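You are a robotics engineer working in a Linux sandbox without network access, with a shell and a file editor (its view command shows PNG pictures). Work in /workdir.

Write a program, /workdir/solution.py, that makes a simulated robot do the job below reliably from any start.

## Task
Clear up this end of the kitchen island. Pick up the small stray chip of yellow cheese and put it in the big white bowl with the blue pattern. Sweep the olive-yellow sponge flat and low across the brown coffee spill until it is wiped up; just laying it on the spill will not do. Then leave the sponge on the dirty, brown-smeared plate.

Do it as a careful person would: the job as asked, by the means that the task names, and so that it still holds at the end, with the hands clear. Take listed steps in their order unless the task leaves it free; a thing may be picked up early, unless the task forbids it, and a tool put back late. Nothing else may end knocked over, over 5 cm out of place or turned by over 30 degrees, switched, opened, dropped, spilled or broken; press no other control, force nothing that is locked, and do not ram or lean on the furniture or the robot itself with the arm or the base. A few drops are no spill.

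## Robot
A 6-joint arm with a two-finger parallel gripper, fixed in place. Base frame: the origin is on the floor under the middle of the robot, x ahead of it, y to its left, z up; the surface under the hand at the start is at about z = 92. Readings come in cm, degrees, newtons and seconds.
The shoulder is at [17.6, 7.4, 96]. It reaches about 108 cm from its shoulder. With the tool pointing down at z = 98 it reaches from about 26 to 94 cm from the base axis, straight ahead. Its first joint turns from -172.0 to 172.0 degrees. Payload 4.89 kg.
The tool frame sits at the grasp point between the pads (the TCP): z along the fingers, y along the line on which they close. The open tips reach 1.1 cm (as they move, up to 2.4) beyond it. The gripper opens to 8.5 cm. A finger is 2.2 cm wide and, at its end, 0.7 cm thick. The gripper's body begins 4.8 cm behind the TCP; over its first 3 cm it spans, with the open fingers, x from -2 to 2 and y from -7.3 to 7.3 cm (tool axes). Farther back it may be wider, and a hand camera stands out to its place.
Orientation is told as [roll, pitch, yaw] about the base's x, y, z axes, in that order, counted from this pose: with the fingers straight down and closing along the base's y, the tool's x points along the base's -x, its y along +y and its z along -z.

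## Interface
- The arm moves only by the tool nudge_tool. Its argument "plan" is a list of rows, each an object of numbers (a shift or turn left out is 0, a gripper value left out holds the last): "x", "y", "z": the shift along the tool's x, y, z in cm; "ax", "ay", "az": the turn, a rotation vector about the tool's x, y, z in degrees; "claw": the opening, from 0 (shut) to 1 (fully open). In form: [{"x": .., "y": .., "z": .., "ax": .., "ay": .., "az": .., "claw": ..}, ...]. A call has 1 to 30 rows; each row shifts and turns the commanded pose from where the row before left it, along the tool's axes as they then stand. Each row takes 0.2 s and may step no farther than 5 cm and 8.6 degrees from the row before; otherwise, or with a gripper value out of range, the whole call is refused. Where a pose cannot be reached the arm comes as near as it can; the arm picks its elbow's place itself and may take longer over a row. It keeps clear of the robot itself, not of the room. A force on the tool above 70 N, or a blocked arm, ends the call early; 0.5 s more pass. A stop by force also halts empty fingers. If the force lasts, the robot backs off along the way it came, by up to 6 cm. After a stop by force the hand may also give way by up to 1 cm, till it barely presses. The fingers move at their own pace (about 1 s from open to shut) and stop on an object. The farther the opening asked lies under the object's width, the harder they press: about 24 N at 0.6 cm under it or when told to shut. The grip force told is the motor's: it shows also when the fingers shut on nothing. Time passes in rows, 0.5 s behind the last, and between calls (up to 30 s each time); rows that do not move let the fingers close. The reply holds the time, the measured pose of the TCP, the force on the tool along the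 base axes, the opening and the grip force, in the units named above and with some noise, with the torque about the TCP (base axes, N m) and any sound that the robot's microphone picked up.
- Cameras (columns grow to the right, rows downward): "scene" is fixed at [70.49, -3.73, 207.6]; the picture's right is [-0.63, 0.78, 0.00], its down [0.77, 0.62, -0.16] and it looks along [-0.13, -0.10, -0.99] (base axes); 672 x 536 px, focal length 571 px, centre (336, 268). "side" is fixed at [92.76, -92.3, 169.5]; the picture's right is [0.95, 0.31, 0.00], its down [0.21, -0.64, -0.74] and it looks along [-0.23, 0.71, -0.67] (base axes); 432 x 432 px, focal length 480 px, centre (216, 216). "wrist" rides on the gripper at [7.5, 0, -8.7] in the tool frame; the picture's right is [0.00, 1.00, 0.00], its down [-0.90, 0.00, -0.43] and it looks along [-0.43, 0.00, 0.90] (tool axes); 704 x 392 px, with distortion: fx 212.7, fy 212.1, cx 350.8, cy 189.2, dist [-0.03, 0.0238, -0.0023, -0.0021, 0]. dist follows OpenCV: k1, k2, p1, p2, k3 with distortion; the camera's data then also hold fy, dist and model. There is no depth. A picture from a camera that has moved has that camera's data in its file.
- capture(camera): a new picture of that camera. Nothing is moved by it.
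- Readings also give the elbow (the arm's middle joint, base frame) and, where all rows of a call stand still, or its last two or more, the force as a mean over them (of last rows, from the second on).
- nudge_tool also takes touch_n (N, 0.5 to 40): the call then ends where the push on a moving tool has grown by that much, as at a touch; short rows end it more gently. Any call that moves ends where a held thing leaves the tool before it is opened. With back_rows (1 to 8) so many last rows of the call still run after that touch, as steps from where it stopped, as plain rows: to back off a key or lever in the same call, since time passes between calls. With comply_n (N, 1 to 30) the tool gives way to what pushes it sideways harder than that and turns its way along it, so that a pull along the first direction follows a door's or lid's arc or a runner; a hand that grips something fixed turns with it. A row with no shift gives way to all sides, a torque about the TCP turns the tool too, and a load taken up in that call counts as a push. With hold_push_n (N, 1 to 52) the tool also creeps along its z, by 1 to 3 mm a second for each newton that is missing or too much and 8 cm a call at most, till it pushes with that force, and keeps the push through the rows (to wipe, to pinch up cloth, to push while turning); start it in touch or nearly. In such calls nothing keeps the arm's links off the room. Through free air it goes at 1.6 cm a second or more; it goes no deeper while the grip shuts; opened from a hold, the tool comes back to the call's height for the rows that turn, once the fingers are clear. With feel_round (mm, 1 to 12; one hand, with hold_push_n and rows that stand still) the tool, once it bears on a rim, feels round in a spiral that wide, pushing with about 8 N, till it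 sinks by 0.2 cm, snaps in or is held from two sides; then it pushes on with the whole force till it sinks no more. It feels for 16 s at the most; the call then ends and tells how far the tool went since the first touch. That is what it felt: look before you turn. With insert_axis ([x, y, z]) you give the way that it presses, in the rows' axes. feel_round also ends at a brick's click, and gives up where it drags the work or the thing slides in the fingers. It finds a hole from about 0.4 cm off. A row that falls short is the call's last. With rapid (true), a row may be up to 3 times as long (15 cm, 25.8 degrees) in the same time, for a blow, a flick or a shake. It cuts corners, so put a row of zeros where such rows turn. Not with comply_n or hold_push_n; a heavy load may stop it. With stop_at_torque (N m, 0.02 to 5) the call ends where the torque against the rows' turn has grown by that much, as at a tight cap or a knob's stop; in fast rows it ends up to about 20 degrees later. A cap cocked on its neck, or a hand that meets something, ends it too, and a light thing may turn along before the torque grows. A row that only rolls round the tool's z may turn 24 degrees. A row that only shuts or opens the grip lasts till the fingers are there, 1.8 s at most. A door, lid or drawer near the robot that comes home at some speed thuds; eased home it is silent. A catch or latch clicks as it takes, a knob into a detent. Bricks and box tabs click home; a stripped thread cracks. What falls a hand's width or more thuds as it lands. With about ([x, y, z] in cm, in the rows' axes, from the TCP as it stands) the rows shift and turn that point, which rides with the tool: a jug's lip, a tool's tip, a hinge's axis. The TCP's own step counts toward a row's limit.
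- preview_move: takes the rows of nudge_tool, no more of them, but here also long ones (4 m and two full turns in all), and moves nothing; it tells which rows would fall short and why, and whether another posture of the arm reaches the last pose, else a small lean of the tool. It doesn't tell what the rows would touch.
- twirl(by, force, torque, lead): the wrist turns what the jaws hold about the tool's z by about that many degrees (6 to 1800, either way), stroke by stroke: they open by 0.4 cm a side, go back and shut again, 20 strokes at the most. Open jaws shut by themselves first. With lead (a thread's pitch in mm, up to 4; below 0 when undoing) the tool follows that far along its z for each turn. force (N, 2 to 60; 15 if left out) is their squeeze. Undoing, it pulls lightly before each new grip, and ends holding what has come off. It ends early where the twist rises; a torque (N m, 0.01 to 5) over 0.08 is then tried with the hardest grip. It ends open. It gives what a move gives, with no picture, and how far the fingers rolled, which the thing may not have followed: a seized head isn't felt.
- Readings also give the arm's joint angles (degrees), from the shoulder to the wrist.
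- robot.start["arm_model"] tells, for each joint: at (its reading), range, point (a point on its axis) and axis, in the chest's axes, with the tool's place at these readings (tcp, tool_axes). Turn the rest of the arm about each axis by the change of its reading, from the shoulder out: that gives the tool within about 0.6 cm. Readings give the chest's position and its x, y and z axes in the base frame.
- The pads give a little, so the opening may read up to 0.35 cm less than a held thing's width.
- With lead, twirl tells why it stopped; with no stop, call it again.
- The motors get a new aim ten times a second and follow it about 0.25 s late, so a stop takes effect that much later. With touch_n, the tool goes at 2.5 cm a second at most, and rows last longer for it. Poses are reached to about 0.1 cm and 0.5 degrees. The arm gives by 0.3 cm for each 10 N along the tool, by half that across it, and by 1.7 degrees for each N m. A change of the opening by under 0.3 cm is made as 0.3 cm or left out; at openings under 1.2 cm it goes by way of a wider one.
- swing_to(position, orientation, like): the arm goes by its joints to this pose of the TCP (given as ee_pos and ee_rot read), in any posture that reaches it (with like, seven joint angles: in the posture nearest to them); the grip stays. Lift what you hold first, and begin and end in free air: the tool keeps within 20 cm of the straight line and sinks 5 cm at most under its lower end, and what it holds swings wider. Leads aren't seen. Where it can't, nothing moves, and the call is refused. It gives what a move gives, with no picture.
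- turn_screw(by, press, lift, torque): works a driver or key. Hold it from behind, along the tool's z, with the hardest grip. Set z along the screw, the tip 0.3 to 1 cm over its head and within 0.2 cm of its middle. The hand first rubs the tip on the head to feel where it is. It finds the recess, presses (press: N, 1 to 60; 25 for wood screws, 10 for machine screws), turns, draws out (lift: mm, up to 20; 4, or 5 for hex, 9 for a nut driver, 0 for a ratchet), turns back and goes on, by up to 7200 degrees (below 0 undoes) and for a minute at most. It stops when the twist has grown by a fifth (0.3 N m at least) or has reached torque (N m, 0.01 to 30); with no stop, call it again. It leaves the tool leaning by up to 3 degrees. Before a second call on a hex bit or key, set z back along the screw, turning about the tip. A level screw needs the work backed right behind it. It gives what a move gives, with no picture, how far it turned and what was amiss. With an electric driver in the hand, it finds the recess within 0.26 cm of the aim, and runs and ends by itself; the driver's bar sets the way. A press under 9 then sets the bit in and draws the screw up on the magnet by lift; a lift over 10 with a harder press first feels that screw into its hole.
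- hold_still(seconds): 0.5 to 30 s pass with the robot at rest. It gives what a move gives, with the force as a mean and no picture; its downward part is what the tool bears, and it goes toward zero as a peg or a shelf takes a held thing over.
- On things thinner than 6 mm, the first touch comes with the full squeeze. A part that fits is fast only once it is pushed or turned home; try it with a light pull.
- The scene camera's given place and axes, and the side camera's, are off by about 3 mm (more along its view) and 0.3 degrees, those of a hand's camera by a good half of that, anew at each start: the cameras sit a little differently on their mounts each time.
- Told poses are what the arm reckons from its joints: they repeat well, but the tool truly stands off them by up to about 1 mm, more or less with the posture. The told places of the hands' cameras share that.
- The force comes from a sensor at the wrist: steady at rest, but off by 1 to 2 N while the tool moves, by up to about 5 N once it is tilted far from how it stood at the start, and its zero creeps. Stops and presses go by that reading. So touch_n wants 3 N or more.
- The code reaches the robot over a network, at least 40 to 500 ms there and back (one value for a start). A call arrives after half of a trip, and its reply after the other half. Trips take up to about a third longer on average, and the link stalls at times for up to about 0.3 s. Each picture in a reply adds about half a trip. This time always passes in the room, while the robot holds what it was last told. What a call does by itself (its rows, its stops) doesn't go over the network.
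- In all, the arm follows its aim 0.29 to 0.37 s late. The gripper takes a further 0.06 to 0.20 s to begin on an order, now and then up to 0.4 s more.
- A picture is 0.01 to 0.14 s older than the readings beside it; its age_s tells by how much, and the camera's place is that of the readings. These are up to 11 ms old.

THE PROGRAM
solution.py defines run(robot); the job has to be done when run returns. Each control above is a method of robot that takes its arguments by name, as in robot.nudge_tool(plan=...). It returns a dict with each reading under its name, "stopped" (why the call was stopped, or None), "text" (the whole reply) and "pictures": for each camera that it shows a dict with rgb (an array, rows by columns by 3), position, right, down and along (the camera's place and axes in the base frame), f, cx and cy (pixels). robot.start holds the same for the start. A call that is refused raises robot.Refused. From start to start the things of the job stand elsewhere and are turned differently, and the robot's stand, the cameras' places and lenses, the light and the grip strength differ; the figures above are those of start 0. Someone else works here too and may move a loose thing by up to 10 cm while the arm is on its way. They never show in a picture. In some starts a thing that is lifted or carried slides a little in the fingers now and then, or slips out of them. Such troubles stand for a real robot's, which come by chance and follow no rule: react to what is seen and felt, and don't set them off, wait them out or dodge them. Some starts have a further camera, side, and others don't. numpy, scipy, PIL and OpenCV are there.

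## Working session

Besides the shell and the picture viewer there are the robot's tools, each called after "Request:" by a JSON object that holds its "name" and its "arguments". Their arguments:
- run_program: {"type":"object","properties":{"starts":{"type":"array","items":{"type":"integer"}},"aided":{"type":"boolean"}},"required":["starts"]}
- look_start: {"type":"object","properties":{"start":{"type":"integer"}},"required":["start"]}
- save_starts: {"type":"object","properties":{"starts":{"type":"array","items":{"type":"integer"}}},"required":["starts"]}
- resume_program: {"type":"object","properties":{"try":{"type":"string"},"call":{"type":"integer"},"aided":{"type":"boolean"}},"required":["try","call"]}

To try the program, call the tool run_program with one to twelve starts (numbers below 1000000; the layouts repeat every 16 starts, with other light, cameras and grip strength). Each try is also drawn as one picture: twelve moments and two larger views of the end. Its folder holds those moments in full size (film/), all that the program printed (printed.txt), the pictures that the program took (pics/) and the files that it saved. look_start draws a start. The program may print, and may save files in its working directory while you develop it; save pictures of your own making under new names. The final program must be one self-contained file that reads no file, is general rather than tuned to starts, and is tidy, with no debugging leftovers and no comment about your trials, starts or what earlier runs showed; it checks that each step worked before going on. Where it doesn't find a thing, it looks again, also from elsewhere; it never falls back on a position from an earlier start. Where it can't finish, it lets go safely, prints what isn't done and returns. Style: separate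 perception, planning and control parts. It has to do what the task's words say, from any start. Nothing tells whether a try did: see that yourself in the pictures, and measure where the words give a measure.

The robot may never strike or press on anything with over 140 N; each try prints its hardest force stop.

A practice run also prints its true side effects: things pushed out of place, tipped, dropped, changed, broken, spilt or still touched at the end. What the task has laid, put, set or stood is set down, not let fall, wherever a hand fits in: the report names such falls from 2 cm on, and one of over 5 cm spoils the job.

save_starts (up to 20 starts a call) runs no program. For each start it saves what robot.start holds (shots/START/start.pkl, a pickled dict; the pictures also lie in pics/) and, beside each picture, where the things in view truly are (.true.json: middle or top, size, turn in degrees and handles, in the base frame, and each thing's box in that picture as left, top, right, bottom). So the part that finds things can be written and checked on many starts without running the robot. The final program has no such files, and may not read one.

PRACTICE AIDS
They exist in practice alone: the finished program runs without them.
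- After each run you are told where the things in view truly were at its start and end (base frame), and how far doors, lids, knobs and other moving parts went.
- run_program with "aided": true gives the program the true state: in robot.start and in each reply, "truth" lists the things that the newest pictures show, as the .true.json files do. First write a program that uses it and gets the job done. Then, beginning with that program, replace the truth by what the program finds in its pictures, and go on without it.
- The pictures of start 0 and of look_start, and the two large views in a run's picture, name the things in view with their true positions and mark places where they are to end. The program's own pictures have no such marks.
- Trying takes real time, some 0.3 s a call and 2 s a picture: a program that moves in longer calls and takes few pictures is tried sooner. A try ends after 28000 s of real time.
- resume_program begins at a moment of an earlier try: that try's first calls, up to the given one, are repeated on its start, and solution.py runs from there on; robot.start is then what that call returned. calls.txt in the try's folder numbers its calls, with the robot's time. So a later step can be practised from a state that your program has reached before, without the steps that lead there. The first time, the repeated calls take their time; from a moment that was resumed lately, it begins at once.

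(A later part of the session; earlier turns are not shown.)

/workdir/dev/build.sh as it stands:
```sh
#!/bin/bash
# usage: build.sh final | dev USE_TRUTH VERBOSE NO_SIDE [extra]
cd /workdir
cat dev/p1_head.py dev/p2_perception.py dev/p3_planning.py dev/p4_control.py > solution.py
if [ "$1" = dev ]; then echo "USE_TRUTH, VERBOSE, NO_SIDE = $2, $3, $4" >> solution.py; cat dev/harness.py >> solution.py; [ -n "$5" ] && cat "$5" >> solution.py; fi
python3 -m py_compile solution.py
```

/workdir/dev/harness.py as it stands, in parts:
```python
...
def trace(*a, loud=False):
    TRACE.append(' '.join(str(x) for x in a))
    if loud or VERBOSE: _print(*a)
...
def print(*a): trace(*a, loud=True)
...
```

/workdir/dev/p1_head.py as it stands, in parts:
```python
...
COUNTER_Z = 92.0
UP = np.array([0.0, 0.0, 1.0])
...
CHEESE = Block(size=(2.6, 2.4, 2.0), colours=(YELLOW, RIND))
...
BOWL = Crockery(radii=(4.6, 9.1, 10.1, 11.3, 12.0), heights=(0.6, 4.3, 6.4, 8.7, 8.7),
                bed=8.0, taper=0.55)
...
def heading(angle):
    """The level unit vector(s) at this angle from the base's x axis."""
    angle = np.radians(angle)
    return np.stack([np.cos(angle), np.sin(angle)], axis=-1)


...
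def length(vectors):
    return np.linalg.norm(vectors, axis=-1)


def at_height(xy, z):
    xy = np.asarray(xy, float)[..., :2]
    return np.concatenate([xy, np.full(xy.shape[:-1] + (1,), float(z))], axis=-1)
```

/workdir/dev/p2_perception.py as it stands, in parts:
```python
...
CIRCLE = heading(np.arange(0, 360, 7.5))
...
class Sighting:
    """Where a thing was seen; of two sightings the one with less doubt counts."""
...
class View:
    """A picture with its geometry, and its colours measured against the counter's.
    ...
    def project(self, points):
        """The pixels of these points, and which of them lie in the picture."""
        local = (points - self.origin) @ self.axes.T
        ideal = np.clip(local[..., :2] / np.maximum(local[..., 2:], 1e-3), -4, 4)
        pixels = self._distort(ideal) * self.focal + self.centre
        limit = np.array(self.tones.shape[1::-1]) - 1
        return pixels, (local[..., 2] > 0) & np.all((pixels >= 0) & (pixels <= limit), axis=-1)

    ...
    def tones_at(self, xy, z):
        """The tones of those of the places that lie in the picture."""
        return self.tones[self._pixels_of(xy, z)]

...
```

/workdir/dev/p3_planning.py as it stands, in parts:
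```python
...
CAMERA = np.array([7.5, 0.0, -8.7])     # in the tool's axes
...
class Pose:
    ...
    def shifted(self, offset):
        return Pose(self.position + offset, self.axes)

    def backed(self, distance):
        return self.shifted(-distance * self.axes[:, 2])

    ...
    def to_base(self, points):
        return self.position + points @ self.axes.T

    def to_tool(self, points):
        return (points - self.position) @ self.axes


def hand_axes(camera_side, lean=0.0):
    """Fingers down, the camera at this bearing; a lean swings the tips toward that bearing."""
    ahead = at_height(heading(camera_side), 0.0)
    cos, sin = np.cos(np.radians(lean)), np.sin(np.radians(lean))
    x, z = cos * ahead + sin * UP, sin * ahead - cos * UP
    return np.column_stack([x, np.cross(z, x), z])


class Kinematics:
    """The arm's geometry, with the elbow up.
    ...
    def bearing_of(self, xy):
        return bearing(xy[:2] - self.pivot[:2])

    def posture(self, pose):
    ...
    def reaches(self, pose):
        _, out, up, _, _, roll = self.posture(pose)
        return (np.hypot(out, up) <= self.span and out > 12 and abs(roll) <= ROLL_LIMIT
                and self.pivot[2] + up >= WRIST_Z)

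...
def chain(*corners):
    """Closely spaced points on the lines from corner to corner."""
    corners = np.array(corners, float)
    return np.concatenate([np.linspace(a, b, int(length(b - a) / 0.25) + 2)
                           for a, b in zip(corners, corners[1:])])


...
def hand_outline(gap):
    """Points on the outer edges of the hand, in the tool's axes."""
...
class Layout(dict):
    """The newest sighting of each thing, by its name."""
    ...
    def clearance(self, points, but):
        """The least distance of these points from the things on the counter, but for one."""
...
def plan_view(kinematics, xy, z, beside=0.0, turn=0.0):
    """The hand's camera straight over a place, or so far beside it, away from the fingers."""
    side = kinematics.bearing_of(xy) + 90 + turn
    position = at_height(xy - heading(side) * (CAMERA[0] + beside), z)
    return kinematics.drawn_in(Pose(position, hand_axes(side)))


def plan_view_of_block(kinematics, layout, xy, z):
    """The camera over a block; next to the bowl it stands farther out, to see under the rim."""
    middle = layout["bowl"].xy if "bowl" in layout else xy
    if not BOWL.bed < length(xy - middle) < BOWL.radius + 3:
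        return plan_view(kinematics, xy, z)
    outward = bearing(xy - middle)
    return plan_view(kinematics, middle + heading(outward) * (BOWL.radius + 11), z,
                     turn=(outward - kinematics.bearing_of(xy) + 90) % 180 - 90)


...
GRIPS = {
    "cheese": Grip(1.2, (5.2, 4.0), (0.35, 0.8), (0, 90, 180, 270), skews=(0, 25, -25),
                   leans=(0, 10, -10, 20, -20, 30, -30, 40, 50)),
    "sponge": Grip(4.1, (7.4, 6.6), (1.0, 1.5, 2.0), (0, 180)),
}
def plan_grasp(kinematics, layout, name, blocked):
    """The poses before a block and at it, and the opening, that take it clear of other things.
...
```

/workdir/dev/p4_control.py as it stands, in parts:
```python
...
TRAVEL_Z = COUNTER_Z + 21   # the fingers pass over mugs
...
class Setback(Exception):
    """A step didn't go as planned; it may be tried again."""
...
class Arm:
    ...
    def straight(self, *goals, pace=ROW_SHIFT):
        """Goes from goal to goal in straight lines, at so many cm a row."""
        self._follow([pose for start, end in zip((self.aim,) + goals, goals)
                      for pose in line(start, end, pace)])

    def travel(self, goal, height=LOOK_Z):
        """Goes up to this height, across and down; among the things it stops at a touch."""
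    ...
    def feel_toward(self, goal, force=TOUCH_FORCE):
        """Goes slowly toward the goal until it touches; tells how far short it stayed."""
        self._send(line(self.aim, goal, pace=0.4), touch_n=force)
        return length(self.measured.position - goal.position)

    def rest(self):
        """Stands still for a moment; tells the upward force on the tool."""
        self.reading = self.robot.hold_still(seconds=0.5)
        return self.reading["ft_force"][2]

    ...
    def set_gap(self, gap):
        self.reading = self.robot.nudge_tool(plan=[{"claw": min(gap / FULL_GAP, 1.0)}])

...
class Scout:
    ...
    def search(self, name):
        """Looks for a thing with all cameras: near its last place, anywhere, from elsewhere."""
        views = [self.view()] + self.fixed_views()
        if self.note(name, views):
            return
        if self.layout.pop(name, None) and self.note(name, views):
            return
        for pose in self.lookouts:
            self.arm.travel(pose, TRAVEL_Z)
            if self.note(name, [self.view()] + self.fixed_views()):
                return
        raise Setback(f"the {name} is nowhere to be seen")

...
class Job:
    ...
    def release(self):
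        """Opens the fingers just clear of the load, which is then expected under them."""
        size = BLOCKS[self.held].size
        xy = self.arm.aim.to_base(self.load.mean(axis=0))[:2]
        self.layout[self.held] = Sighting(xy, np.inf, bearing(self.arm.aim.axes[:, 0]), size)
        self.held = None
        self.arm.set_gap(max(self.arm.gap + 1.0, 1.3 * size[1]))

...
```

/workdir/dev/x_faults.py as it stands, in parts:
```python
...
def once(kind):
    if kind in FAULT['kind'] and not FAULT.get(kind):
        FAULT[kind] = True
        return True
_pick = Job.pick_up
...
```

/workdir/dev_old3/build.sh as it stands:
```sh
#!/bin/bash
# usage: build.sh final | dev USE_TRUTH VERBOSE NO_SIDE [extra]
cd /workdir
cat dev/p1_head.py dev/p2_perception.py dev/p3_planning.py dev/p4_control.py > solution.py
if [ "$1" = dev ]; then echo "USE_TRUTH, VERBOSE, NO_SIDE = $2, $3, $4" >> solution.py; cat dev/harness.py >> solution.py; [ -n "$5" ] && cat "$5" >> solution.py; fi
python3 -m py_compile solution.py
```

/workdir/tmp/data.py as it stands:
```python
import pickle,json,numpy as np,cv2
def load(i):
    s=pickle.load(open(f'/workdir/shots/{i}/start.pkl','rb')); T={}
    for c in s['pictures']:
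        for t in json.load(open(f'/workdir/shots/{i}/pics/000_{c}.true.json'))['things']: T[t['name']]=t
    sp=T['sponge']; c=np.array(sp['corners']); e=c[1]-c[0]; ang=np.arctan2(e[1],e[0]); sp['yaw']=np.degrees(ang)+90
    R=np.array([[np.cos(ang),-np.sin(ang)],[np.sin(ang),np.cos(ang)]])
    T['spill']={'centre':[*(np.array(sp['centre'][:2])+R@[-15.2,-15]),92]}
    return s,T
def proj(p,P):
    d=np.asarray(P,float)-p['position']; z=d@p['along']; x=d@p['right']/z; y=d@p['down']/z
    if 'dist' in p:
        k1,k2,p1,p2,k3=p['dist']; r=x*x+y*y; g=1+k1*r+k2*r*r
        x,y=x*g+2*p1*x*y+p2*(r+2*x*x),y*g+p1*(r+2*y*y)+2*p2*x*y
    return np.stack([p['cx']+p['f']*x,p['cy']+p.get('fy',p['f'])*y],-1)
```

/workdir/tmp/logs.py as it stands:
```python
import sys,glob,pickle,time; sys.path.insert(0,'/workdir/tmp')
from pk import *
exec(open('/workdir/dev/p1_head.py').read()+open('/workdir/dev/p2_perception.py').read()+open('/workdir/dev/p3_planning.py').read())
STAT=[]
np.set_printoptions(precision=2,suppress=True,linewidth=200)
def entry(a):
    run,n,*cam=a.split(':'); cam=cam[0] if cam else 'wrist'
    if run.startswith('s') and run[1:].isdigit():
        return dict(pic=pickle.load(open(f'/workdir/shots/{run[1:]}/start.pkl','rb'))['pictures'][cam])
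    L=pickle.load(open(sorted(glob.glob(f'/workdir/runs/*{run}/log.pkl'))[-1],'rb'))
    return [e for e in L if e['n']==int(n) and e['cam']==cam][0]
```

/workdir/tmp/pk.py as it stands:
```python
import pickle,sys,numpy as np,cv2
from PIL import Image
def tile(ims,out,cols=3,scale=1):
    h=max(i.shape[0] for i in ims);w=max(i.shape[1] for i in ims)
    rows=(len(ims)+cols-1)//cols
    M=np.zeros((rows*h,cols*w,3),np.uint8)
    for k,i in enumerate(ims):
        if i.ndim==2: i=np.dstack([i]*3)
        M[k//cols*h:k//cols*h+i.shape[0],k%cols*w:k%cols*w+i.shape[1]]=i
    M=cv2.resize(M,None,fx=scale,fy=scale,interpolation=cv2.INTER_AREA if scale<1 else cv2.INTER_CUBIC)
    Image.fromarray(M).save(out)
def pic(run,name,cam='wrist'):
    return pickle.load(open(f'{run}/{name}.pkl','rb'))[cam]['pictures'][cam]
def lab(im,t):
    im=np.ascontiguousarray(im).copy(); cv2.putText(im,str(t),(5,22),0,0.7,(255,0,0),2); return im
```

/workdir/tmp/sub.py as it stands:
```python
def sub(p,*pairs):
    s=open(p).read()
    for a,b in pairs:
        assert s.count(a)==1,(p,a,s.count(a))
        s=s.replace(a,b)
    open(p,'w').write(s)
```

```bash
cd /workdir && cat > tmp/moved.py <<'E'
import sys,os; sys.path.insert(0,'/workdir/tmp')
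from logs import *
from data import load
import logs
rng=np.random.default_rng(0)
for i in range(16):
    s,T=load(i); k=Kinematics(s); m=np.array(T['patterned bowl']['centre'][:2]); c=np.array(T['hard cheese']['centre'][:2])
    out=[]
    for a in range(0,360,30):
        xy=c+10*heading(a)
        if length(xy-m)<14: out.append('bowl'); continue
        l=Layout(bowl=Sighting(m,.1)); l['cheese']=Sighting(xy,.1,rng.uniform(0,180),CHEESE.size)
        h,g,gap=plan_grasp(k,l,'cheese',[])
        if g is None: out.append('none'); continue
        out.append('%d/%.0f'%(np.degrees(np.arcsin(g.axes[2,0])).round(),k.posture(g)[2]+k.pivot[2]))
    print(i,'r=%.0f'%length(c-k.pivot[:2]),'rb=%.0f'%length(m-k.pivot[:2]),*out)
E
python3 tmp/moved.py
```

```text
0 r=87 rb=88 30/114 30/114 bowl -10/118 0/119 0/119 0/119 0/119 -10/117 20/116 20/115 20/114
1 r=81 rb=105 20/115 0/119 0/119 0/119 0/119 0/119 0/119 0/119 0/119 0/119 -10/118 40/112
2 r=83 rb=106 0/119 0/119 0/119 0/119 0/119 0/119 0/119 0/119 -10/117 20/115 20/115 -10/117
3 r=52 rb=106 0/119 0/119 0/119 0/119 0/119 0/119 0/119 0/119 0/119 0/119 0/119 0/119
4 r=71 rb=98 0/119 0/119 0/119 0/119 0/119 0/119 0/119 0/119 0/119 0/119 0/119 0/119
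5 r=77 rb=104 0/119 0/119 0/119 0/119 0/119 0/119 0/119 0/119 0/119 0/119 0/119 0/119
6 r=77 rb=99 -10/118 0/119 0/119 0/119 0/119 0/119 0/119 0/119 0/119 0/119 30/112 bowl
7 r=82 rb=106 -10/118 -10/117 0/119 0/119 0/119 0/119 0/119 0/119 0/119 -10/118 10/118 10/117
8 r=71 rb=95 0/119 0/119 0/119 0/119 0/119 0/119 0/119 0/119 0/119 0/119 0/119 0/119
9 r=65 rb=91 0/119 0/119 0/119 0/119 0/119 0/119 0/119 0/119 0/119 0/119 0/119 0/119
10 r=69 rb=85 0/119 0/119 0/119 0/119 0/119 0/119 0/119 0/119 0/119 0/119 0/119 0/119
11 r=70 rb=105 0/119 0/119 0/119 0/119 0/119 0/119 0/119 0/119 0/119 0/119 0/119 0/119
12 r=83 rb=106 0/119 0/119 0/119 0/119 0/119 0/119 0/119 10/118 10/117 -20/114 10/117 -10/118
13 r=69 rb=87 0/119 0/119 0/119 0/119 0/119 0/119 0/119 0/119 0/119 0/119 0/119 0/119
14 r=61 rb=99 0/119 0/119 0/119 0/119 0/119 0/119 0/119 0/119 0/119 0/119 0/119 0/119
15 r=71 rb=92 bowl -10/118 0/119 0/119 0/119 0/119 0/119 0/119 0/119 0/119 bowl bowl
```

```bash
cd /workdir && cat dev/x_faults.py; cat /tmp/kind.py
```

```text
# ---- fault injection (development only) ----
def _drop(job, name, back=None):
    """Opens the fingers behind the program's back."""
    trace('FAULT: dropping', name, 'at', job.arm.measured.position, loud=True)
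    g = job.arm.gap
    job.arm.set_gap(min(g + 2.0, 8.5)); job.arm.rest(); job.arm.set_gap(GRIPS[name].shut_gap)
    if back is not None: job.arm.straight(back)
    raise Setback('injected drop')
FAULT = {}
_run = run
def run(robot):
    FAULT['kind'] = KIND(robot) if callable(KIND) else KIND
    trace('FAULT kind', FAULT['kind'], loud=True)
    _run(robot)
def once(kind):
    if kind in FAULT['kind'] and not FAULT.get(kind):
        FAULT[kind] = True
        return True
_pick = Job.pick_up
def pick_up(self, name):
    slid = once(name + '_slid')
    if slid:
        keep = GRIPS[name]; up = 1.3 if name == 'sponge' else 0.9
        GRIPS[name] = replace(keep, tip_heights=(keep.tip_heights[0] + up,))
    try: _pick(self, name)
    finally:
        if slid: GRIPS[name] = keep
    if slid: self.load = self.load - [0, 0, up]; trace('FAULT: load hangs lower than thought', loud=True)
    arm = self.arm
    if name == 'cheese':
        b = self.layout['bowl'].xy; p = arm.aim.position[:2]; u = (p - b) / length(p - b)
        for kind, d in (('under10', 10.2), ('under11', 11.0), ('under12', 12.2)):
            if once(kind):
                l = Layout(self.layout); l['cheese'] = Sighting(b + u * d, 1, bearing(u), CHEESE.size)
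                h, g, _ = plan_grasp(self.kinematics, l, 'cheese', [])
                arm.travel(h); arm.feel_toward(g.shifted(0.4 * UP))
                trace('FAULT: cheese put under the rim', d, loud=True)
                arm.set_gap(4.5); arm.rise(); raise Setback('injected drop')
        for kind, d in (('cheese_near_bowl', 13.8), ('cheese_on_rim', 11.5), ('cheese_in_bowl', 8.0)):
            if once(kind):
                arm.travel(self.kinematics.drawn_in(Pose(at_height(b + u * d, LOOK_Z), arm.aim.axes))); _drop(self, name)
    if name == 'sponge':
        if once('sponge_lift'): _drop(self, name)
        if once('sponge_over_spill'):
            arm.travel(Pose(at_height(self.layout['spill'].xy + [1, 2], LOOK_Z), arm.aim.axes)); _drop(self, name)
        if once('sponge_plate_rim'):
            b = self.layout['plate'].xy; p = arm.aim.position[:2]; u = (p - b) / length(p - b)
            arm.travel(Pose(at_height(b + u * 9.5, LOOK_Z), arm.aim.axes)); _drop(self, name)
        if once('sponge_end'):
            a = arm.aim; side = self.kinematics.bearing_of(a.position)
            g = Pose(at_height(a.position[:2] + 2 * heading(side), COUNTER_Z + 5.6), hand_axes(side + 14, 77))
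            arm.travel(g.at(LOOK_Z)); arm.travel(g)
            trace('FAULT: standing the sponge on end', loud=True)
            arm.set_gap(8.5); arm.rest(); arm.straight(g.backed(5), pace=1.5); arm.way_out = None
            raise Setback('injected drop')
        if once('sponge_edge'):
            a = arm.aim
            for sign in (1, -1):
                g = Pose(at_height(a.position, COUNTER_Z + 12), a.axes @ Rotation.from_rotvec([sign * 65, 0, 0], degrees=True).as_matrix())
                if g.axes[:2, 2] @ (a.position[:2] - self.kinematics.pivot[:2]) > 0: break
            arm.straight(g); _drop(self, name, a)
Job.pick_up = pick_up
KINDS = [('under10', 'sponge_end'), ('under11', 'sponge_end'), ('under12', )]
def KIND(robot):
    return KINDS[int(abs(robot.start['ee_pos'][0] * 100 + robot.start['ee_pos'][1] * 100)) % len(KINDS)]
```

```bash
cd /workdir && python3 - <<'E'
import sys; sys.path.insert(0,'tmp')
from sub import sub
sub('dev/x_faults.py',
("""    slid = once(name + '_slid')
""","""    if name == 'sponge' and once('sponge_stand'):
        keep = GRIPS[name]; GRIPS[name] = replace(keep, leans=(-28,), tip_heights=(1.0,)); place = self.layout[name].xy
        try: _pick(self, name)
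        finally: GRIPS[name] = keep
        self.homes.pop('sponge'); arm = self.arm; options = []
        for side in range(0, 360, 15):
            axes = hand_axes(side, 62); off = self.load @ axes.T
            g = Pose(at_height(place - off.mean(axis=0)[:2], COUNTER_Z - off[:, 2].min()), axes)
            if self.kinematics.reaches(g) and self.kinematics.reaches(g.shifted(10 * UP)) and self.kinematics.reaches(g.backed(8)):
                room = self.layout.clearance(g.backed(8).to_base(hand_outline(8.5)), but='sponge')
                options.append((min(room, 3) + self.kinematics.posture(g)[2] / 10 - abs(self.kinematics.posture(g)[5] - 90) / 100, g))
        g = max(options, key=lambda o: o[0])[1]
        arm.travel(g.shifted(8 * UP), TRAVEL_Z); arm.feel_toward(g.shifted(-0.3 * UP)); arm.rest()
        trace('FAULT: standing the sponge on end', loud=True)
        self.release(); arm.set_gap(8.5); arm.rest(); arm.straight(arm.aim.backed(8), pace=1.5); arm.way_out = None
        raise Setback('injected drop')
    slid = once(name + '_slid')
"""))
E
cat > /tmp/kind.py <<'E'
KINDS = [('under10', 'sponge_stand'), ('under11', 'sponge_stand'), ('under12', 'sponge_stand')]
def KIND(robot):
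    return KINDS[int(abs(robot.start['ee_pos'][0] * 100 + robot.start['ee_pos'][1] * 100)) % len(KINDS)]
E
cat /tmp/kind.py dev/x_faults.py > /tmp/extra.py; dev/build.sh dev 0 0 0 /tmp/extra.py; echo ok
```

```text
ok
```

Request:
{"name": "run_program", "arguments": {"starts": [224,227,232,233], "aided": true}}

```text
start 224: the program ran to its end; ended at 574 s after 382 calls; force stops 0; side effects: none; picture: runs/020_start224/film.png
truly, at the start (base frame, cm): hard cheese middle [75.0, -52.8, 93.0], turned 47.0 degrees; patterned bowl middle [88.0, -32.7, 96.3], turned 117.0 degrees; sponge middle [65.0, -5.0, 93.6]; supper plate middle [45.2, 1.1, 93.0], turned -71.0 degrees
truly, at the end (base frame, cm): hard cheese middle [81.0, -39.7, 93.0], turned 45.0 degrees; patterned bowl middle [88.0, -32.7, 96.3], turned 117.0 degrees; sponge middle [44.9, 0.9, 94.5]; supper plate middle [45.2, 1.1, 93.0], turned -71.0 degrees
FAULT kind ('under10', 'sponge_stand')
FAULT: cheese put under the rim 10.2
Setback: injected drop
Setback: the cheese is nowhere to be seen
Setback: the cheese is nowhere to be seen
Setback: the cheese is nowhere to be seen
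Setback: the cheese is nowhere to be seen
Setback: the cheese is nowhere to be seen
FAULT: standing the sponge on end
Setback: injected drop
Setback: the cheese is nowhere to be seen
Setback: the cheese is nowhere to be seen
Setback: the cheese is nowhere to be seen
Setback: the cheese is nowhere to be seen
Setback: the cheese is nowhere to be seen
Setback: the cheese is nowhere to be seen
Not done: the cheese isn't in the bowl.
calls 382 time 572.2

start 227: the program ran to its end; ended at 303 s after 143 calls; force stops 0; side effects: none; picture: runs/020_start227/film.png
truly, at the start (base frame, cm): hard cheese middle [48.2, -30.1, 93.0], turned 29.0 degrees; patterned bowl middle [102.5, -42.7, 96.3], turned 7.0 degrees; sponge middle [65.0, 5.0, 93.6]; supper plate middle [44.9, 12.2, 93.0], turned -127.0 degrees
truly, at the end (base frame, cm): hard cheese middle [99.6, -41.6, 93.6], turned -20.0 degrees; patterned bowl middle [102.5, -42.7, 96.3], turned 7.0 degrees; sponge middle [44.9, 12.2, 94.5]; supper plate middle [44.9, 12.2, 93.0], turned -127.0 degrees
FAULT kind ('under12', 'sponge_stand')
FAULT: cheese put under the rim 12.2
Setback: injected drop
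FAULT: standing the sponge on end
Setback: injected drop
Done: cheese in the bowl, spill wiped up, sponge on the plate.
calls 143 time 301.9

start 232: the program ran to its end; ended at 272 s after 154 calls; force stops 0; side effects: none; picture: runs/020_start232/film.png
truly, at the start (base frame, cm): hard cheese middle [8.0, -71.2, 93.0], turned 147.0 degrees; patterned bowl middle [40.4, -88.3, 96.3], turned -40.0 degrees; sponge middle [38.9, -46.0, 93.6]; supper plate middle [38.0, -26.0, 93.0], turned -132.0 degrees
truly, at the end (base frame, cm): hard cheese middle [40.7, -88.8, 93.6], turned 115.0 degrees; patterned bowl middle [40.4, -88.3, 96.3], turned -41.0 degrees; sponge middle [38.2, -26.2, 94.5]; supper plate middle [38.0, -26.0, 93.0], turned -132.0 degrees
FAULT kind ('under10', 'sponge_stand')
FAULT: cheese put under the rim 10.2
Setback: injected drop
   sight cheese 566 err [11.28 39.68] dyaw -13.0 (2.6, 2.4, 2.0) doubt 2.88
FAULT: standing the sponge on end
Setback: injected drop
Done: cheese in the bowl, spill wiped up, sponge on the plate.
calls 154 time 271.9

start 233: the program ran to its end; ended at 267 s after 161 calls; force stops 0; side effects: none; picture: runs/020_start233/film.png
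truly, at the start (base frame, cm): hard cheese middle [54.7, -42.9, 93.0], turned 130.0 degrees; patterned bowl middle [86.2, -42.0, 96.3], turned -44.0 degrees; sponge middle [65.0, 0.0, 93.6]; supper plate middle [59.2, 23.6, 93.0], turned -131.0 degrees
truly, at the end (base frame, cm): hard cheese middle [86.4, -41.9, 93.6], turned -24.0 degrees; patterned bowl middle [86.2, -42.0, 96.3], turned -44.0 degrees; sponge middle [59.3, 23.6, 94.5]; supper plate middle [59.2, 23.6, 93.0], turned -131.0 degrees; wooden cooking spoon middle [97.4, 28.6, 109.7], turned -155.0 degrees; ribbed mug middle [93.7, 11.9, 98.9], turned 35.0 degrees; stoneware spoon jug middle [97.0, 30.0, 105.3], turned -160.0 degrees; black tray middle [97.0, 5.0, 92.8], turned -180.0 degrees; skimmer middle [101.9, 33.6, 110.6], turned 24.0 degrees
truly, parts that move: pop-up plug slides from 0 (shut) to 6 (open) mm: 0 at the start, 0 to 0 on the way, 0 at the end
FAULT kind ('under10', 'sponge_stand')
   truth 10 hard cheese [54.7, -42.9, 93.0] -> [53.4, -50.1, 93.0] 0
Setback: the cheese no longer shows where it was
FAULT: cheese put under the rim 10.2
Setback: injected drop
FAULT: standing the sponge on end
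Setback: injected drop
Done: cheese in the bowl, spill wiped up, sponge on the plate.
calls 161 time 267.2
```

```bash
cd /workdir && cat tmp/sel.py; grep -n "sight cheese\|FAULT\|Setback\|truth" runs/020_start224/trace.txt | head -70; for s in 224 227 232 233; do echo == $s; grep -n -A28 "standing the sponge" runs/020_start$s/trace.txt | grep "sight sponge\|truth\|feel_toward" | cut -c1-200; done
```

```text
import sys; sys.path.insert(0,'tmp')
from pk import *
ims=[]
for a in sys.argv[1:]:
    run,n,*cam=a.split(':'); cam=cam[0] if cam else 'wrist'
    import glob
    L=pickle.load(open(sorted(glob.glob(f'runs/*{run}/log.pkl'))[-1],'rb'))
    ims+=[lab(e['pic']['rgb'],a) for e in L if e['n']==int(n) and e['cam']==cam]
cols=4 if len(ims)>9 else 3 if len(ims)>4 else 2
tile(ims,'tmp/a.png',cols=cols,scale=min(1,1500/(cols*max(i.shape[1] for i in ims))))
1:FAULT kind ('under10', 'sponge_stand')
11:   sight cheese 497 err [0.22 0.25] dyaw 1.0 (2.6, 2.4, 2.0) doubt 0.38
12:   sight cheese 212 err [-0.26 -0.1 ] dyaw 32.5 (2.6, 2.4, 2.0) doubt 1.93
13:   sight cheese 458 err [-0.12  0.07] dyaw 4.0 (2.6, 2.4, 2.0) doubt 0.41
19:   sight cheese 212 err [-0.39  0.16] dyaw 1.0 (2.6, 2.4, 2.0) doubt 0.17
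29:   sight cheese 212 err [-0.39  0.16] dyaw 1.0 (2.6, 2.4, 2.0) doubt 0.17
34:   sight cheese 212 err [-0.21  0.23] dyaw -0.5 (2.6, 2.4, 2.0) doubt 0.14
36:   sight cheese 212 err [-0.13  0.29] dyaw -0.5 (2.6, 2.4, 2.0) doubt 0.20
43:FAULT: cheese put under the rim 10.2
47:Setback: injected drop
51:   truth 25 hard cheese [75.0, -52.8, 93.0] -> [81.0, -39.7, 93.0] 0
52:   sight cheese 212 none
53:   sight cheese 212 none
54:   sight cheese 497 none
55:   sight cheese 458 none
56:   sight cheese 212 none
57:   sight cheese 497 none
58:   sight cheese 458 none
60:   sight cheese 212 none
61:   sight cheese 497 none
62:   sight cheese 458 none
64:   sight cheese 212 none
65:   sight cheese 497 none
66:   sight cheese 458 none
68:   sight cheese 212 none
69:   sight cheese 497 none
70:   sight cheese 458 none
72:   sight cheese 212 none
73:   sight cheese 497 none
74:   sight cheese 458 none
76:   sight cheese 212 none
77:   sight cheese 497 none
78:   sight cheese 458 none
79:Setback: the cheese is nowhere to be seen
81:   sight cheese 212 none
82:   sight cheese 497 none
83:   sight cheese 458 none
85:   sight cheese 212 none
86:   sight cheese 497 none
87:   sight cheese 458 none
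89:   sight cheese 212 none
90:   sight cheese 497 none
91:   sight cheese 458 none
93:   sight cheese 212 none
94:   sight cheese 497 none
95:   sight cheese 458 none
97:   sight cheese 212 none
98:   sight cheese 497 none
99:   sight cheese 458 none
101:   sight cheese 212 none
102:   sight cheese 497 none
103:   sight cheese 458 none
104:Setback: the cheese is nowhere to be seen
106:   sight cheese 212 none
107:   sight cheese 497 none
108:   sight cheese 458 none
110:   sight cheese 212 none
111:   sight cheese 497 none
112:   sight cheese 458 none
114:   sight cheese 212 none
115:   sight cheese 497 none
116:   sight cheese 458 none
118:   sight cheese 212 none
119:   sight cheese 497 none
120:   sight cheese 458 none
122:   sight cheese 212 none
123:   sight cheese 497 none
124:   sight cheese 458 none
126:   sight cheese 212 none
127:   sight cheese 497 none
== 224
212-   truth 170 sponge [65.0, -5.0, 93.6] -> [65.0, -4.2, 96.5] 
213-   sight sponge 212 err [-0.32 -0.1 ] dyaw 0.0 (5.6, 3.2, 8.6) doubt 0.14
220-   sight sponge 212 err [-0.32 -0.1 ] dyaw 0.0 (5.6, 3.2, 8.6) doubt 0.14
224-176 ['take_sponge', 'feel_toward'] 20 t 273.6 [64.13, -6.62, 101.76] [0.0, 0.0, 76.5] F [-0.5, 0.3, -0.4] gap 0.0 24.2 q 94.1 -96.2  
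229-   truth 181 sponge [65.0, -4.2, 96.5] -> [63.5, -10.0, 93.6] 
230-   sight sponge 212 err [-0.17  0.14] dyaw 0.7 (8.6, 5.6, 3.2) doubt 0.14
== 227
125-   truth 78 sponge [65.0, 5.0, 93.6] -> [65.0, 5.6, 96.5] 
126-   sight sponge 212 err [-0.06 -0.16] dyaw 0.0 (5.6, 3.2, 8.6) doubt 0.14
136-   sight sponge 212 err [-0.06 -0.16] dyaw 0.0 (5.6, 3.2, 8.6) doubt 0.14
140-84 ['take_sponge', 'feel_toward'] 20 t 182.8 [65.01, 3.06, 101.89] [0.1, -0.1, 89.8] F [0.0, 0.1, -1.2] gap 0.0 20.9 q 93.0 -100.0  
== 232
143-   truth 90 sponge [38.9, -46.0, 93.6] -> [39.8, -45.6, 96.5] 
144-   sight sponge 212 err [ 0.09 -0.06] dyaw -0.9 (5.6, 3.2, 8.6) doubt 0.14
154-   sight sponge 212 err [ 0.09 -0.06] dyaw -0.9 (5.6, 3.2, 8.6) doubt 0.14
158-96 ['take_sponge', 'feel_toward'] 20 t 167.8 [37.77, -46.87, 101.81] [0.2, 0.0, 28.4] F [0.7, 0.1, -0.2] gap 0.0 21.2 q 97.0 -98.0  
== 233
157-   truth 97 sponge [65.0, 0.0, 93.6] -> [65.1, 0.7, 96.5] 
158-   sight sponge 212 err [0.03 0.13] dyaw 0.0 (5.6, 3.2, 8.6) doubt 0.13
168-   sight sponge 212 err [0.03 0.13] dyaw 0.0 (5.6, 3.2, 8.6) doubt 0.13
172-103 ['take_sponge', 'feel_toward'] 20 t 167.1 [65.18, -1.6, 101.73] [0.1, 0.2, 89.9] F [0.1, -0.3, -0.7] gap 0.0 12.3 q 92.9 -104.4  
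```

View /workdir/runs/020_start224/film.png

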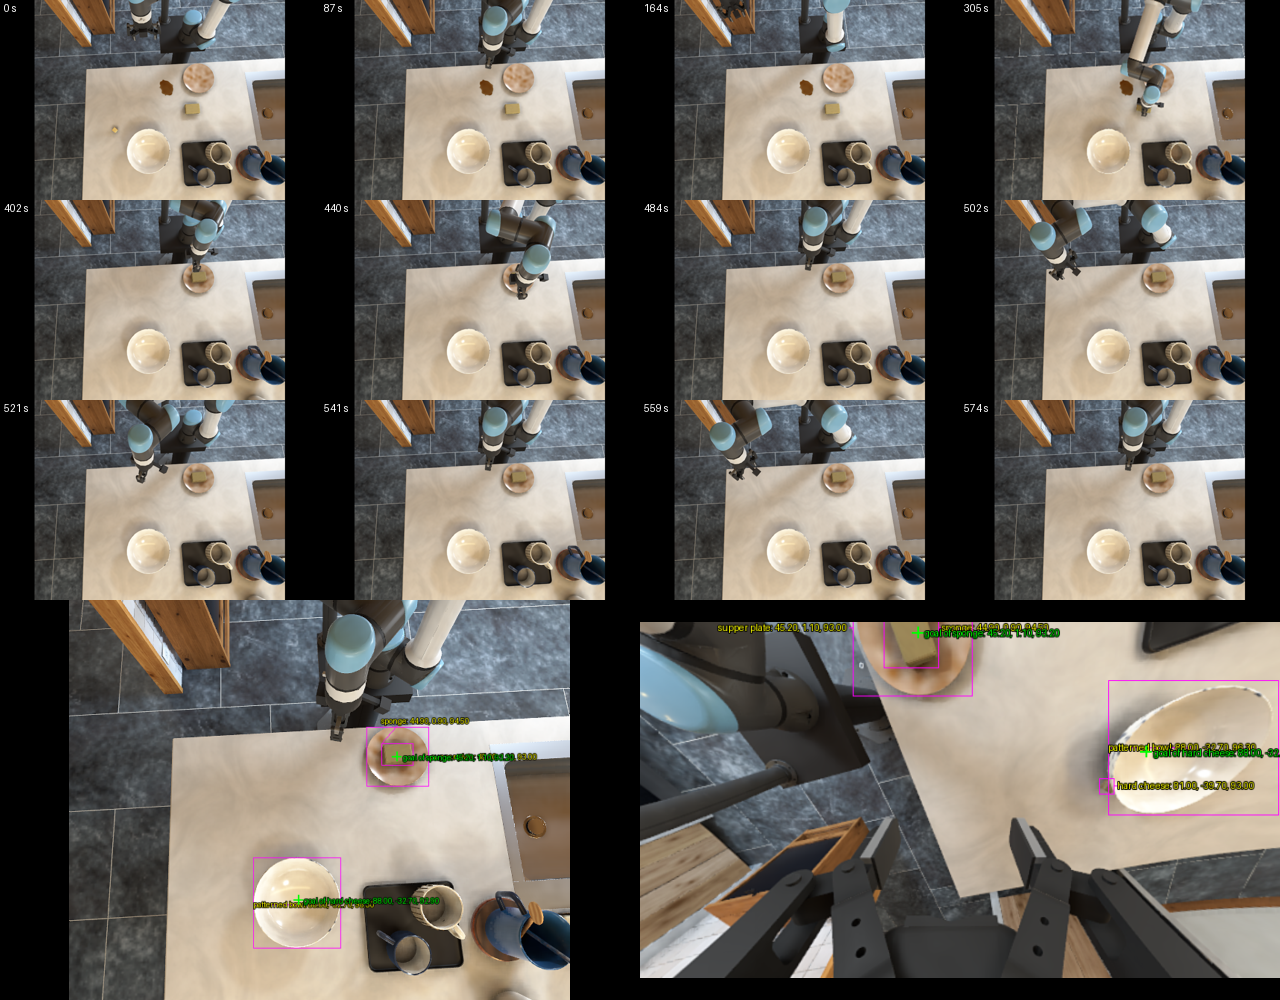

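```bash
cd /workdir && sed -n 44,80p runs/020_start224/trace.txt | cut -c1-170; cat > tmp/why.py <<'E'
import sys; sys.path.insert(0,'tmp')
from logs import *
from pk import lab, tile
L=pickle.load(open('runs/020_start224/log.pkl','rb'))
c=np.array([81.0,-39.7,93.0]); ims=[]
for e in L:
    if 25<=e['n']<=48:
        v=View(e['pic']); p,ins=v.project(c[None]+[0,0,1])
        if not ins[0]: continue
        x,y=np.round(p[0]).astype(int); im=np.pad(e['pic']['rgb'],((30,30),(30,30),(0,0)))[y:y+60,x:x+60]
        t=v.tones_at(c[:2]+CIRCLE*0.5,94.0)
        print(e['n'],e['cam'],v.origin.round(0),np.median(t,axis=0).round(2))
        ims.append(lab(cv2.resize(im,None,fx=5,fy=5,interpolation=cv2.INTER_NEAREST),'%d %s'%(e['n'],e['cam'])))
tile(ims,'tmp/a.png',cols=5,scale=1)
E
python3 tmp/why.py
```

```text
19 ['pick_up', 'set_gap'] 1 t 45.5 [79.95, -40.75, 95.5] [0.2, 29.9, -135.1] F [-0.2, 1.1, -0.2] gap 4.56 0.1 q 51.3 88.5  
20 ['rise', 'straight'] 8 t 48.1 [76.1, -44.57, 104.69] [0.2, 29.9, -135.1] F [-0.3, 0.3, -0.3] gap 4.56 0.1 q 42.0 84.1  
21 ['pick_up', 'rise'] 3 t 49.7 [76.06, -44.56, 107.15] [0.2, 29.9, -135.1] F [-0.1, 0.5, -0.7] gap 4.56 0.0 q 37.8 84.1  
Setback: injected drop
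22 ['get_clear', 'rest'] 0 t 51.2 [76.06, -44.56, 107.14] [0.2, 29.9, -135.1] F [-0.4, 0.7, -0.4] gap 4.56 0.1 q 37.8 84.1  
23 ['release', 'set_gap'] 1 t 52.6 [76.06, -44.55, 107.14] [0.2, 29.9, -135.1] F [-0.1, 0.4, -0.6] gap 5.55 0.0 q 37.8 84.1  
24 ['look_closely', 'travel'] 7 t 55.0 [71.55, -49.1, 107.16] [-0.1, 0.0, -122.0] F [-0.2, 0.3, 0.2] gap 5.55 0.1 q 28.6 75.7  
   truth 25 hard cheese [75.0, -52.8, 93.0] -> [81.0, -39.7, 93.0] 0
   sight cheese 212 none
   sight cheese 212 none
   sight cheese 497 none
   sight cheese 458 none
   sight cheese 212 none
   sight cheese 497 none
   sight cheese 458 none
29 ['search', 'travel'] 13 t 61.5 [52.43, -30.24, 128.07] [0.2, 0.1, -115.1] F [0.4, -0.3, -0.2] gap 5.55 0.0 q 58.7 68.0  
   sight cheese 212 none
   sight cheese 497 none
   sight cheese 458 none
33 ['search', 'travel'] 8 t 66.2 [60.93, -7.73, 128.11] [-0.2, -0.1, -90.1] F [-0.4, -0.4, 0.3] gap 5.55 0.0 q 58.1 68.2  
   sight cheese 212 none
   sight cheese 497 none
   sight cheese 458 none
37 ['search', 'travel'] 12 t 71.8 [50.64, -47.72, 128.09] [0.0, 0.3, -130.4] F [0.1, -0.2, 0.0] gap 5.55 0.2 q 34.6 71.6  
   sight cheese 212 none
   sight cheese 497 none
   sight cheese 458 none
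41 ['search', 'travel'] 9 t 76.6 [22.1, -53.16, 128.15] [0.0, 0.1, -155.4] F [0.2, 0.1, -0.6] gap 5.55 0.1 q 58.0 68.2  
   sight cheese 212 none
   sight cheese 497 none
   sight cheese 458 none
45 ['search', 'travel'] 12 t 82.2 [47.38, -19.03, 128.11] [-0.1, 0.0, -105.4] F [-0.2, -0.2, -0.3] gap 5.55 0.1 q 73.3 63.6  
   sight cheese 212 none
   sight cheese 497 none
   sight cheese 458 none
Setback: the cheese is nowhere to be seen
49 ['get_clear', 'rest'] 0 t 85.8 [47.38, -19.08, 128.11] [-0.1, 0.1, -105.5] F [-0.1, -0.1, -0.4] gap 5.55 0.1 q 73.2 63.6  
25 wrist [ 76. -43. 116.] [0.38 0.   0.  ]
26 wrist [ 76. -43. 116.] [ 0.38  0.   -0.07]
27 scene [ 84. -26. 207.] [0.23 0.   0.03]
28 side [137. -33. 173.] [0.23 0.   0.06]
30 wrist [ 56. -23. 137.] [0.34 0.   0.  ]
31 scene [ 84. -26. 207.] [0.24 0.   0.03]
32 side [137. -33. 173.] [ 0.23 -0.01  0.03]
34 wrist [ 61.  -0. 137.] [-1.11 -0.05 -0.07]
35 scene [ 84. -26. 207.] [0.23 0.   0.02]
36 side [137. -33. 173.] [ 0.23 -0.    0.04]
39 scene [ 84. -26. 207.] [0.24 0.   0.03]
40 side [137. -33. 173.] [0.22 0.01 0.05]
43 scene [ 84. -26. 207.] [0.23 0.   0.03]
44 side [137. -33. 173.] [ 0.23 -0.    0.04]
46 wrist [ 49. -12. 137.] [ 0.29 -0.02  0.01]
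47 scene [ 84. -26. 207.] [0.24 0.   0.02]
48 side [137. -33. 173.] [ 0.24 -0.01  0.03]
```

View /workdir/tmp/a.png

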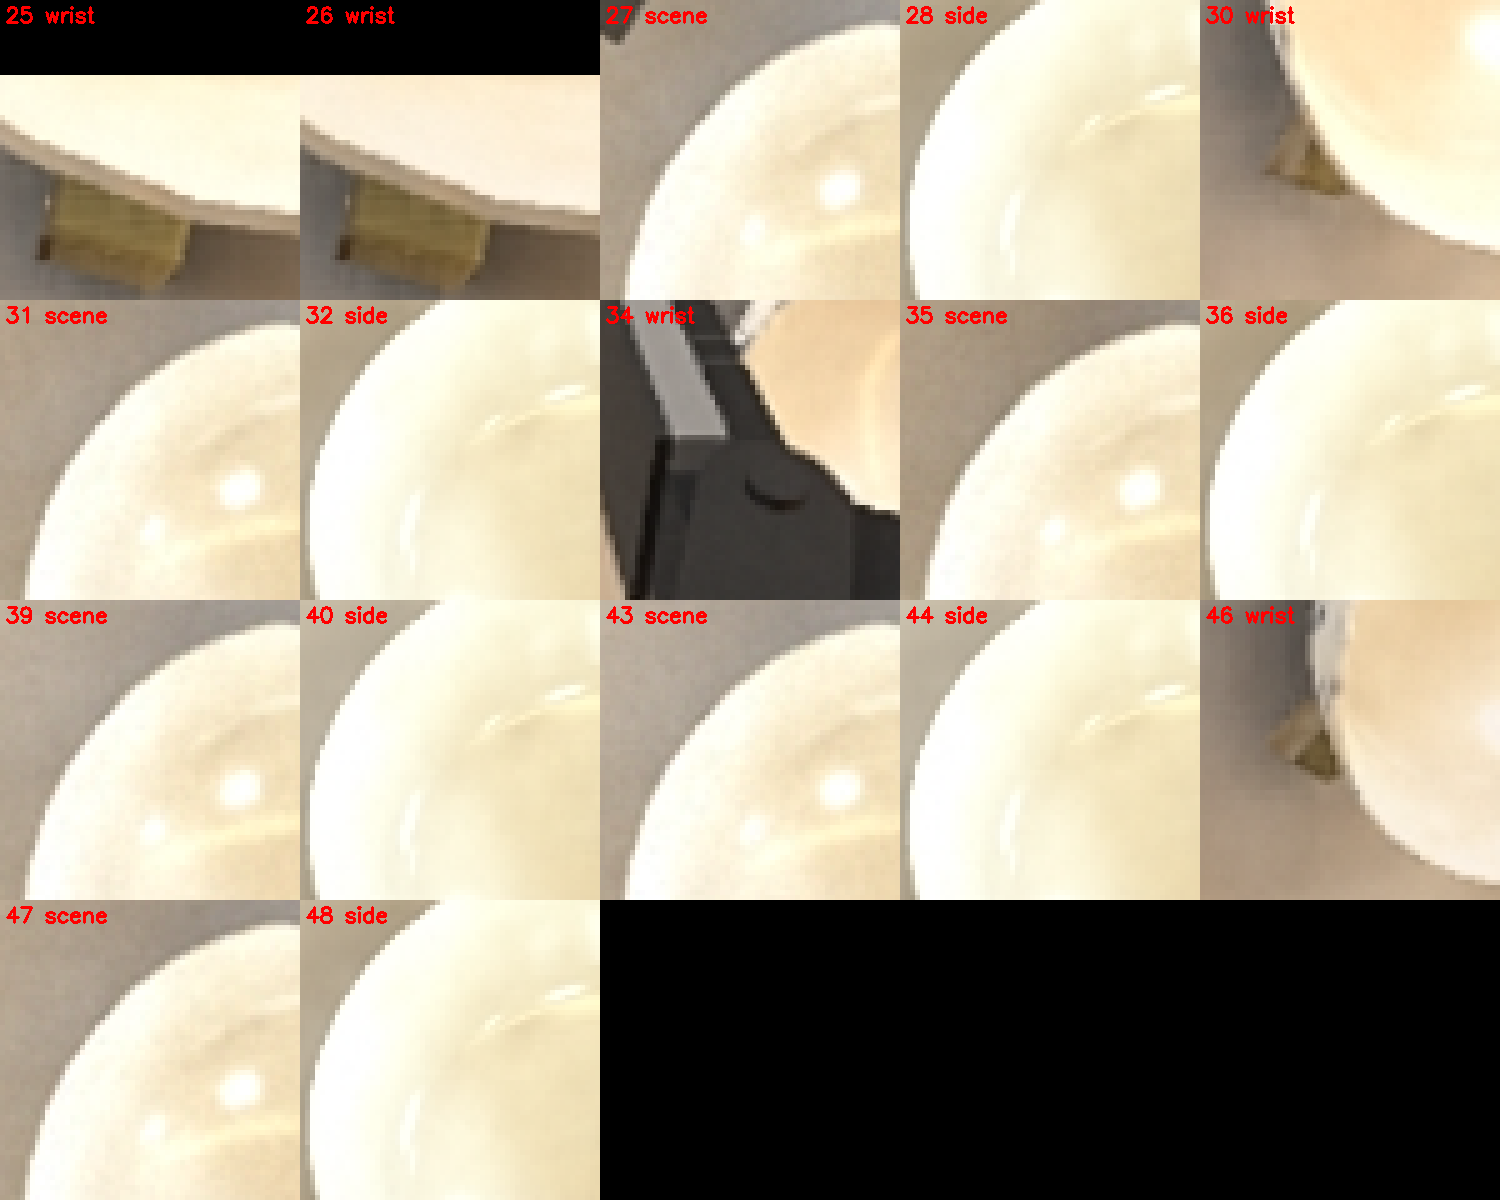

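```bash
cd /workdir && python3 - <<'E'
import sys; sys.path.insert(0,'tmp')
from sub import sub
sub('dev/p3_planning.py',
("""    return plan_view(kinematics, middle + heading(outward) * (BOWL.radius + 11), z,
                     turn=(outward - kinematics.bearing_of(xy) + 90) % 180 - 90)
""","""    distance = BOWL.radius + 0.7 * (z - CAMERA[2] - BOWL.rim_z)
    return plan_view(kinematics, middle + heading(outward) * distance, z,
                     turn=(outward - kinematics.bearing_of(xy) + 90) % 180 - 90)


def plan_looks_under_rim(kinematics, layout, z):
    \"\"\"Poses around the bowl from which the hand's camera sees what its rim hides from above.\"\"\"
    middle = layout["bowl"].xy
    near = kinematics.bearing_of(middle) + 180
    return [plan_view_of_block(kinematics, layout, middle + heading(near + turn) * BOWL.radius, z)
            for turn in (0, -45, -90, 45, 90)]
"""))
sub('dev/p4_control.py',
("""        for pose in self.lookouts:
            self.arm.travel(pose, TRAVEL_Z)
""","""        poses = list(self.lookouts)
        if name == "cheese" and "bowl" in self.layout:
            poses += plan_looks_under_rim(self.arm.kinematics, self.layout, TRAVEL_Z)
        for pose in poses:
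            self.arm.travel(pose, TRAVEL_Z)
"""))
E
dev/build.sh final; cat > tmp/peek.py <<'E'
import sys,os; sys.path.insert(0,'/workdir/tmp')
from logs import *
from data import load
for i in range(16):
    s,T=load(i); k=Kinematics(s); m=np.array(T['patterned bowl']['centre'][:2])
    l=Layout(bowl=Sighting(m,.1)); P=plan_looks_under_rim(k,l,TRAVEL_Z); near=k.bearing_of(m)+180
    cover=''
    for a in range(-120,121,10):
        xy=m+10.2*heading(near+a); ok=False
        for p in P:
            cam=p.to_base(CAMERA); pts=[at_height(xy+d,94.0) for d in ([1.2,0],[-1.2,0],[0,1.2],[0,-1.2])]
            loc=p.to_tool(at_height(xy,94.0))-CAMERA; along=loc@[-0.43,0,0.9]; u=loc[1]/along*212; v=loc@[-0.9,0,-0.43]/along*212
            ok|=all(l.clearance(chain(cam,q),but='cheese')>0.0 for q in pts) and abs(u)<340 and -180<v<190
        cover+='#' if ok else '.'
    print(i,cover,[ '%s r%.0f (%.0f,%.0f)'%('' if k.reaches(p) else 'NO',k.posture(p)[5],*p.position[:2]) for p in P])
E
python3 tmp/peek.py
```

```text
Traceback (most recent call last):
  File "/workdir/tmp/peek.py", line 6, in <module>
    l=Layout(bowl=Sighting(m,.1)); P=plan_looks_under_rim(k,l,TRAVEL_Z); near=k.bearing_of(m)+180
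                                                              ^^^^^^^^
NameError: name 'TRAVEL_Z' is not defined
```

```bash
cd /workdir && sed -i 's/TRAVEL_Z/113.0/' tmp/peek.py && python3 tmp/peek.py; python3 -c "print(0.7*(107+8.7-100.7), 0.7*(113+8.7-100.7))"
```

```text
0 ..#####################.. [' r71 (60,-30)', ' r125 (71,-12)', ' r-1 (85,-5)', ' r26 (65,-51)', ' r162 (68,-49)']
1 ..####################... [' r75 (71,-43)', ' r127 (81,-25)', ' r-1 (83,-15)', ' r29 (65,-52)', ' r165 (66,-51)']
2 ..###################.... [' r75 (31,-75)', ' r127 (49,-66)', ' r-1 (58,-59)', ' r29 (20,-77)', ' r165 (22,-77)']
3 ..####################... [' r75 (75,-38)', ' r127 (82,-20)', ' r-1 (84,-9)', ' r29 (68,-48)', ' r165 (69,-47)']
4 ..####################... [' r73 (70,-31)', ' r127 (80,-13)', ' r-1 (85,-4)', ' r28 (70,-46)', ' r164 (71,-44)']
5 ..####################... [' r74 (72,-40)', ' r127 (82,-22)', ' r-1 (84,-11)', ' r29 (67,-50)', ' r165 (68,-49)']
6 ..###################.... [' r74 (66,-42)', ' r127 (79,-26)', ' r-1 (83,-16)', ' r28 (62,-55)', ' r165 (64,-54)']
7 ..####################... [' r75 (74,-39)', ' r127 (82,-20)', ' r-1 (84,-10)', ' r29 (68,-48)', ' r165 (69,-47)']
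8 ..###################.... [' r72 (24,-66)', ' r126 (44,-62)', ' r-1 (56,-61)', ' r27 (12,-78)', ' r164 (15,-78)']
9 ..#####################.. [' r71 (59,-36)', ' r126 (72,-20)', ' r-1 (84,-13)', ' r26 (61,-56)', ' r163 (63,-54)']
10 ..####################### [' r69 (55,-33)', ' r125 (67,-16)', ' r-1 (84,-11)', ' r25 (58,-54)', ' r162 (62,-55)']
11 ..####################... [' r75 (76,-35)', ' r127 (83,-16)', ' r-1 (84,-6)', ' r29 (71,-45)', ' r165 (72,-44)']
12 ..###################.... [' r75 (25,-76)', ' r127 (44,-69)', ' r-1 (52,-64)', ' r29 (14,-78)', ' r166 (15,-78)']
13 ..######################. [' r70 (56,-33)', ' r125 (69,-17)', ' r-1 (84,-11)', ' r25 (60,-54)', ' r162 (63,-54)']
14 ..###################.... [' r74 (67,-41)', ' r127 (79,-25)', ' r-1 (83,-15)', ' r28 (63,-54)', ' r165 (64,-53)']
15 ..####################... [' r72 (62,-34)', ' r126 (74,-17)', ' r-1 (84,-9)', ' r26 (64,-53)', ' r163 (66,-51)']
10.5 14.7
```

```bash
cd /workdir && sed -i 's/BOWL.radius + 0.7 \* (z/BOWL.radius + 0.75 * (z/' dev/p3_planning.py && cat > /tmp/kind.py <<'E'
KIND = ('under10',)
E
cat /tmp/kind.py dev/x_faults.py > /tmp/extra.py; dev/build.sh dev 0 0 0 /tmp/extra.py; echo ok
```

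```text
ok
```

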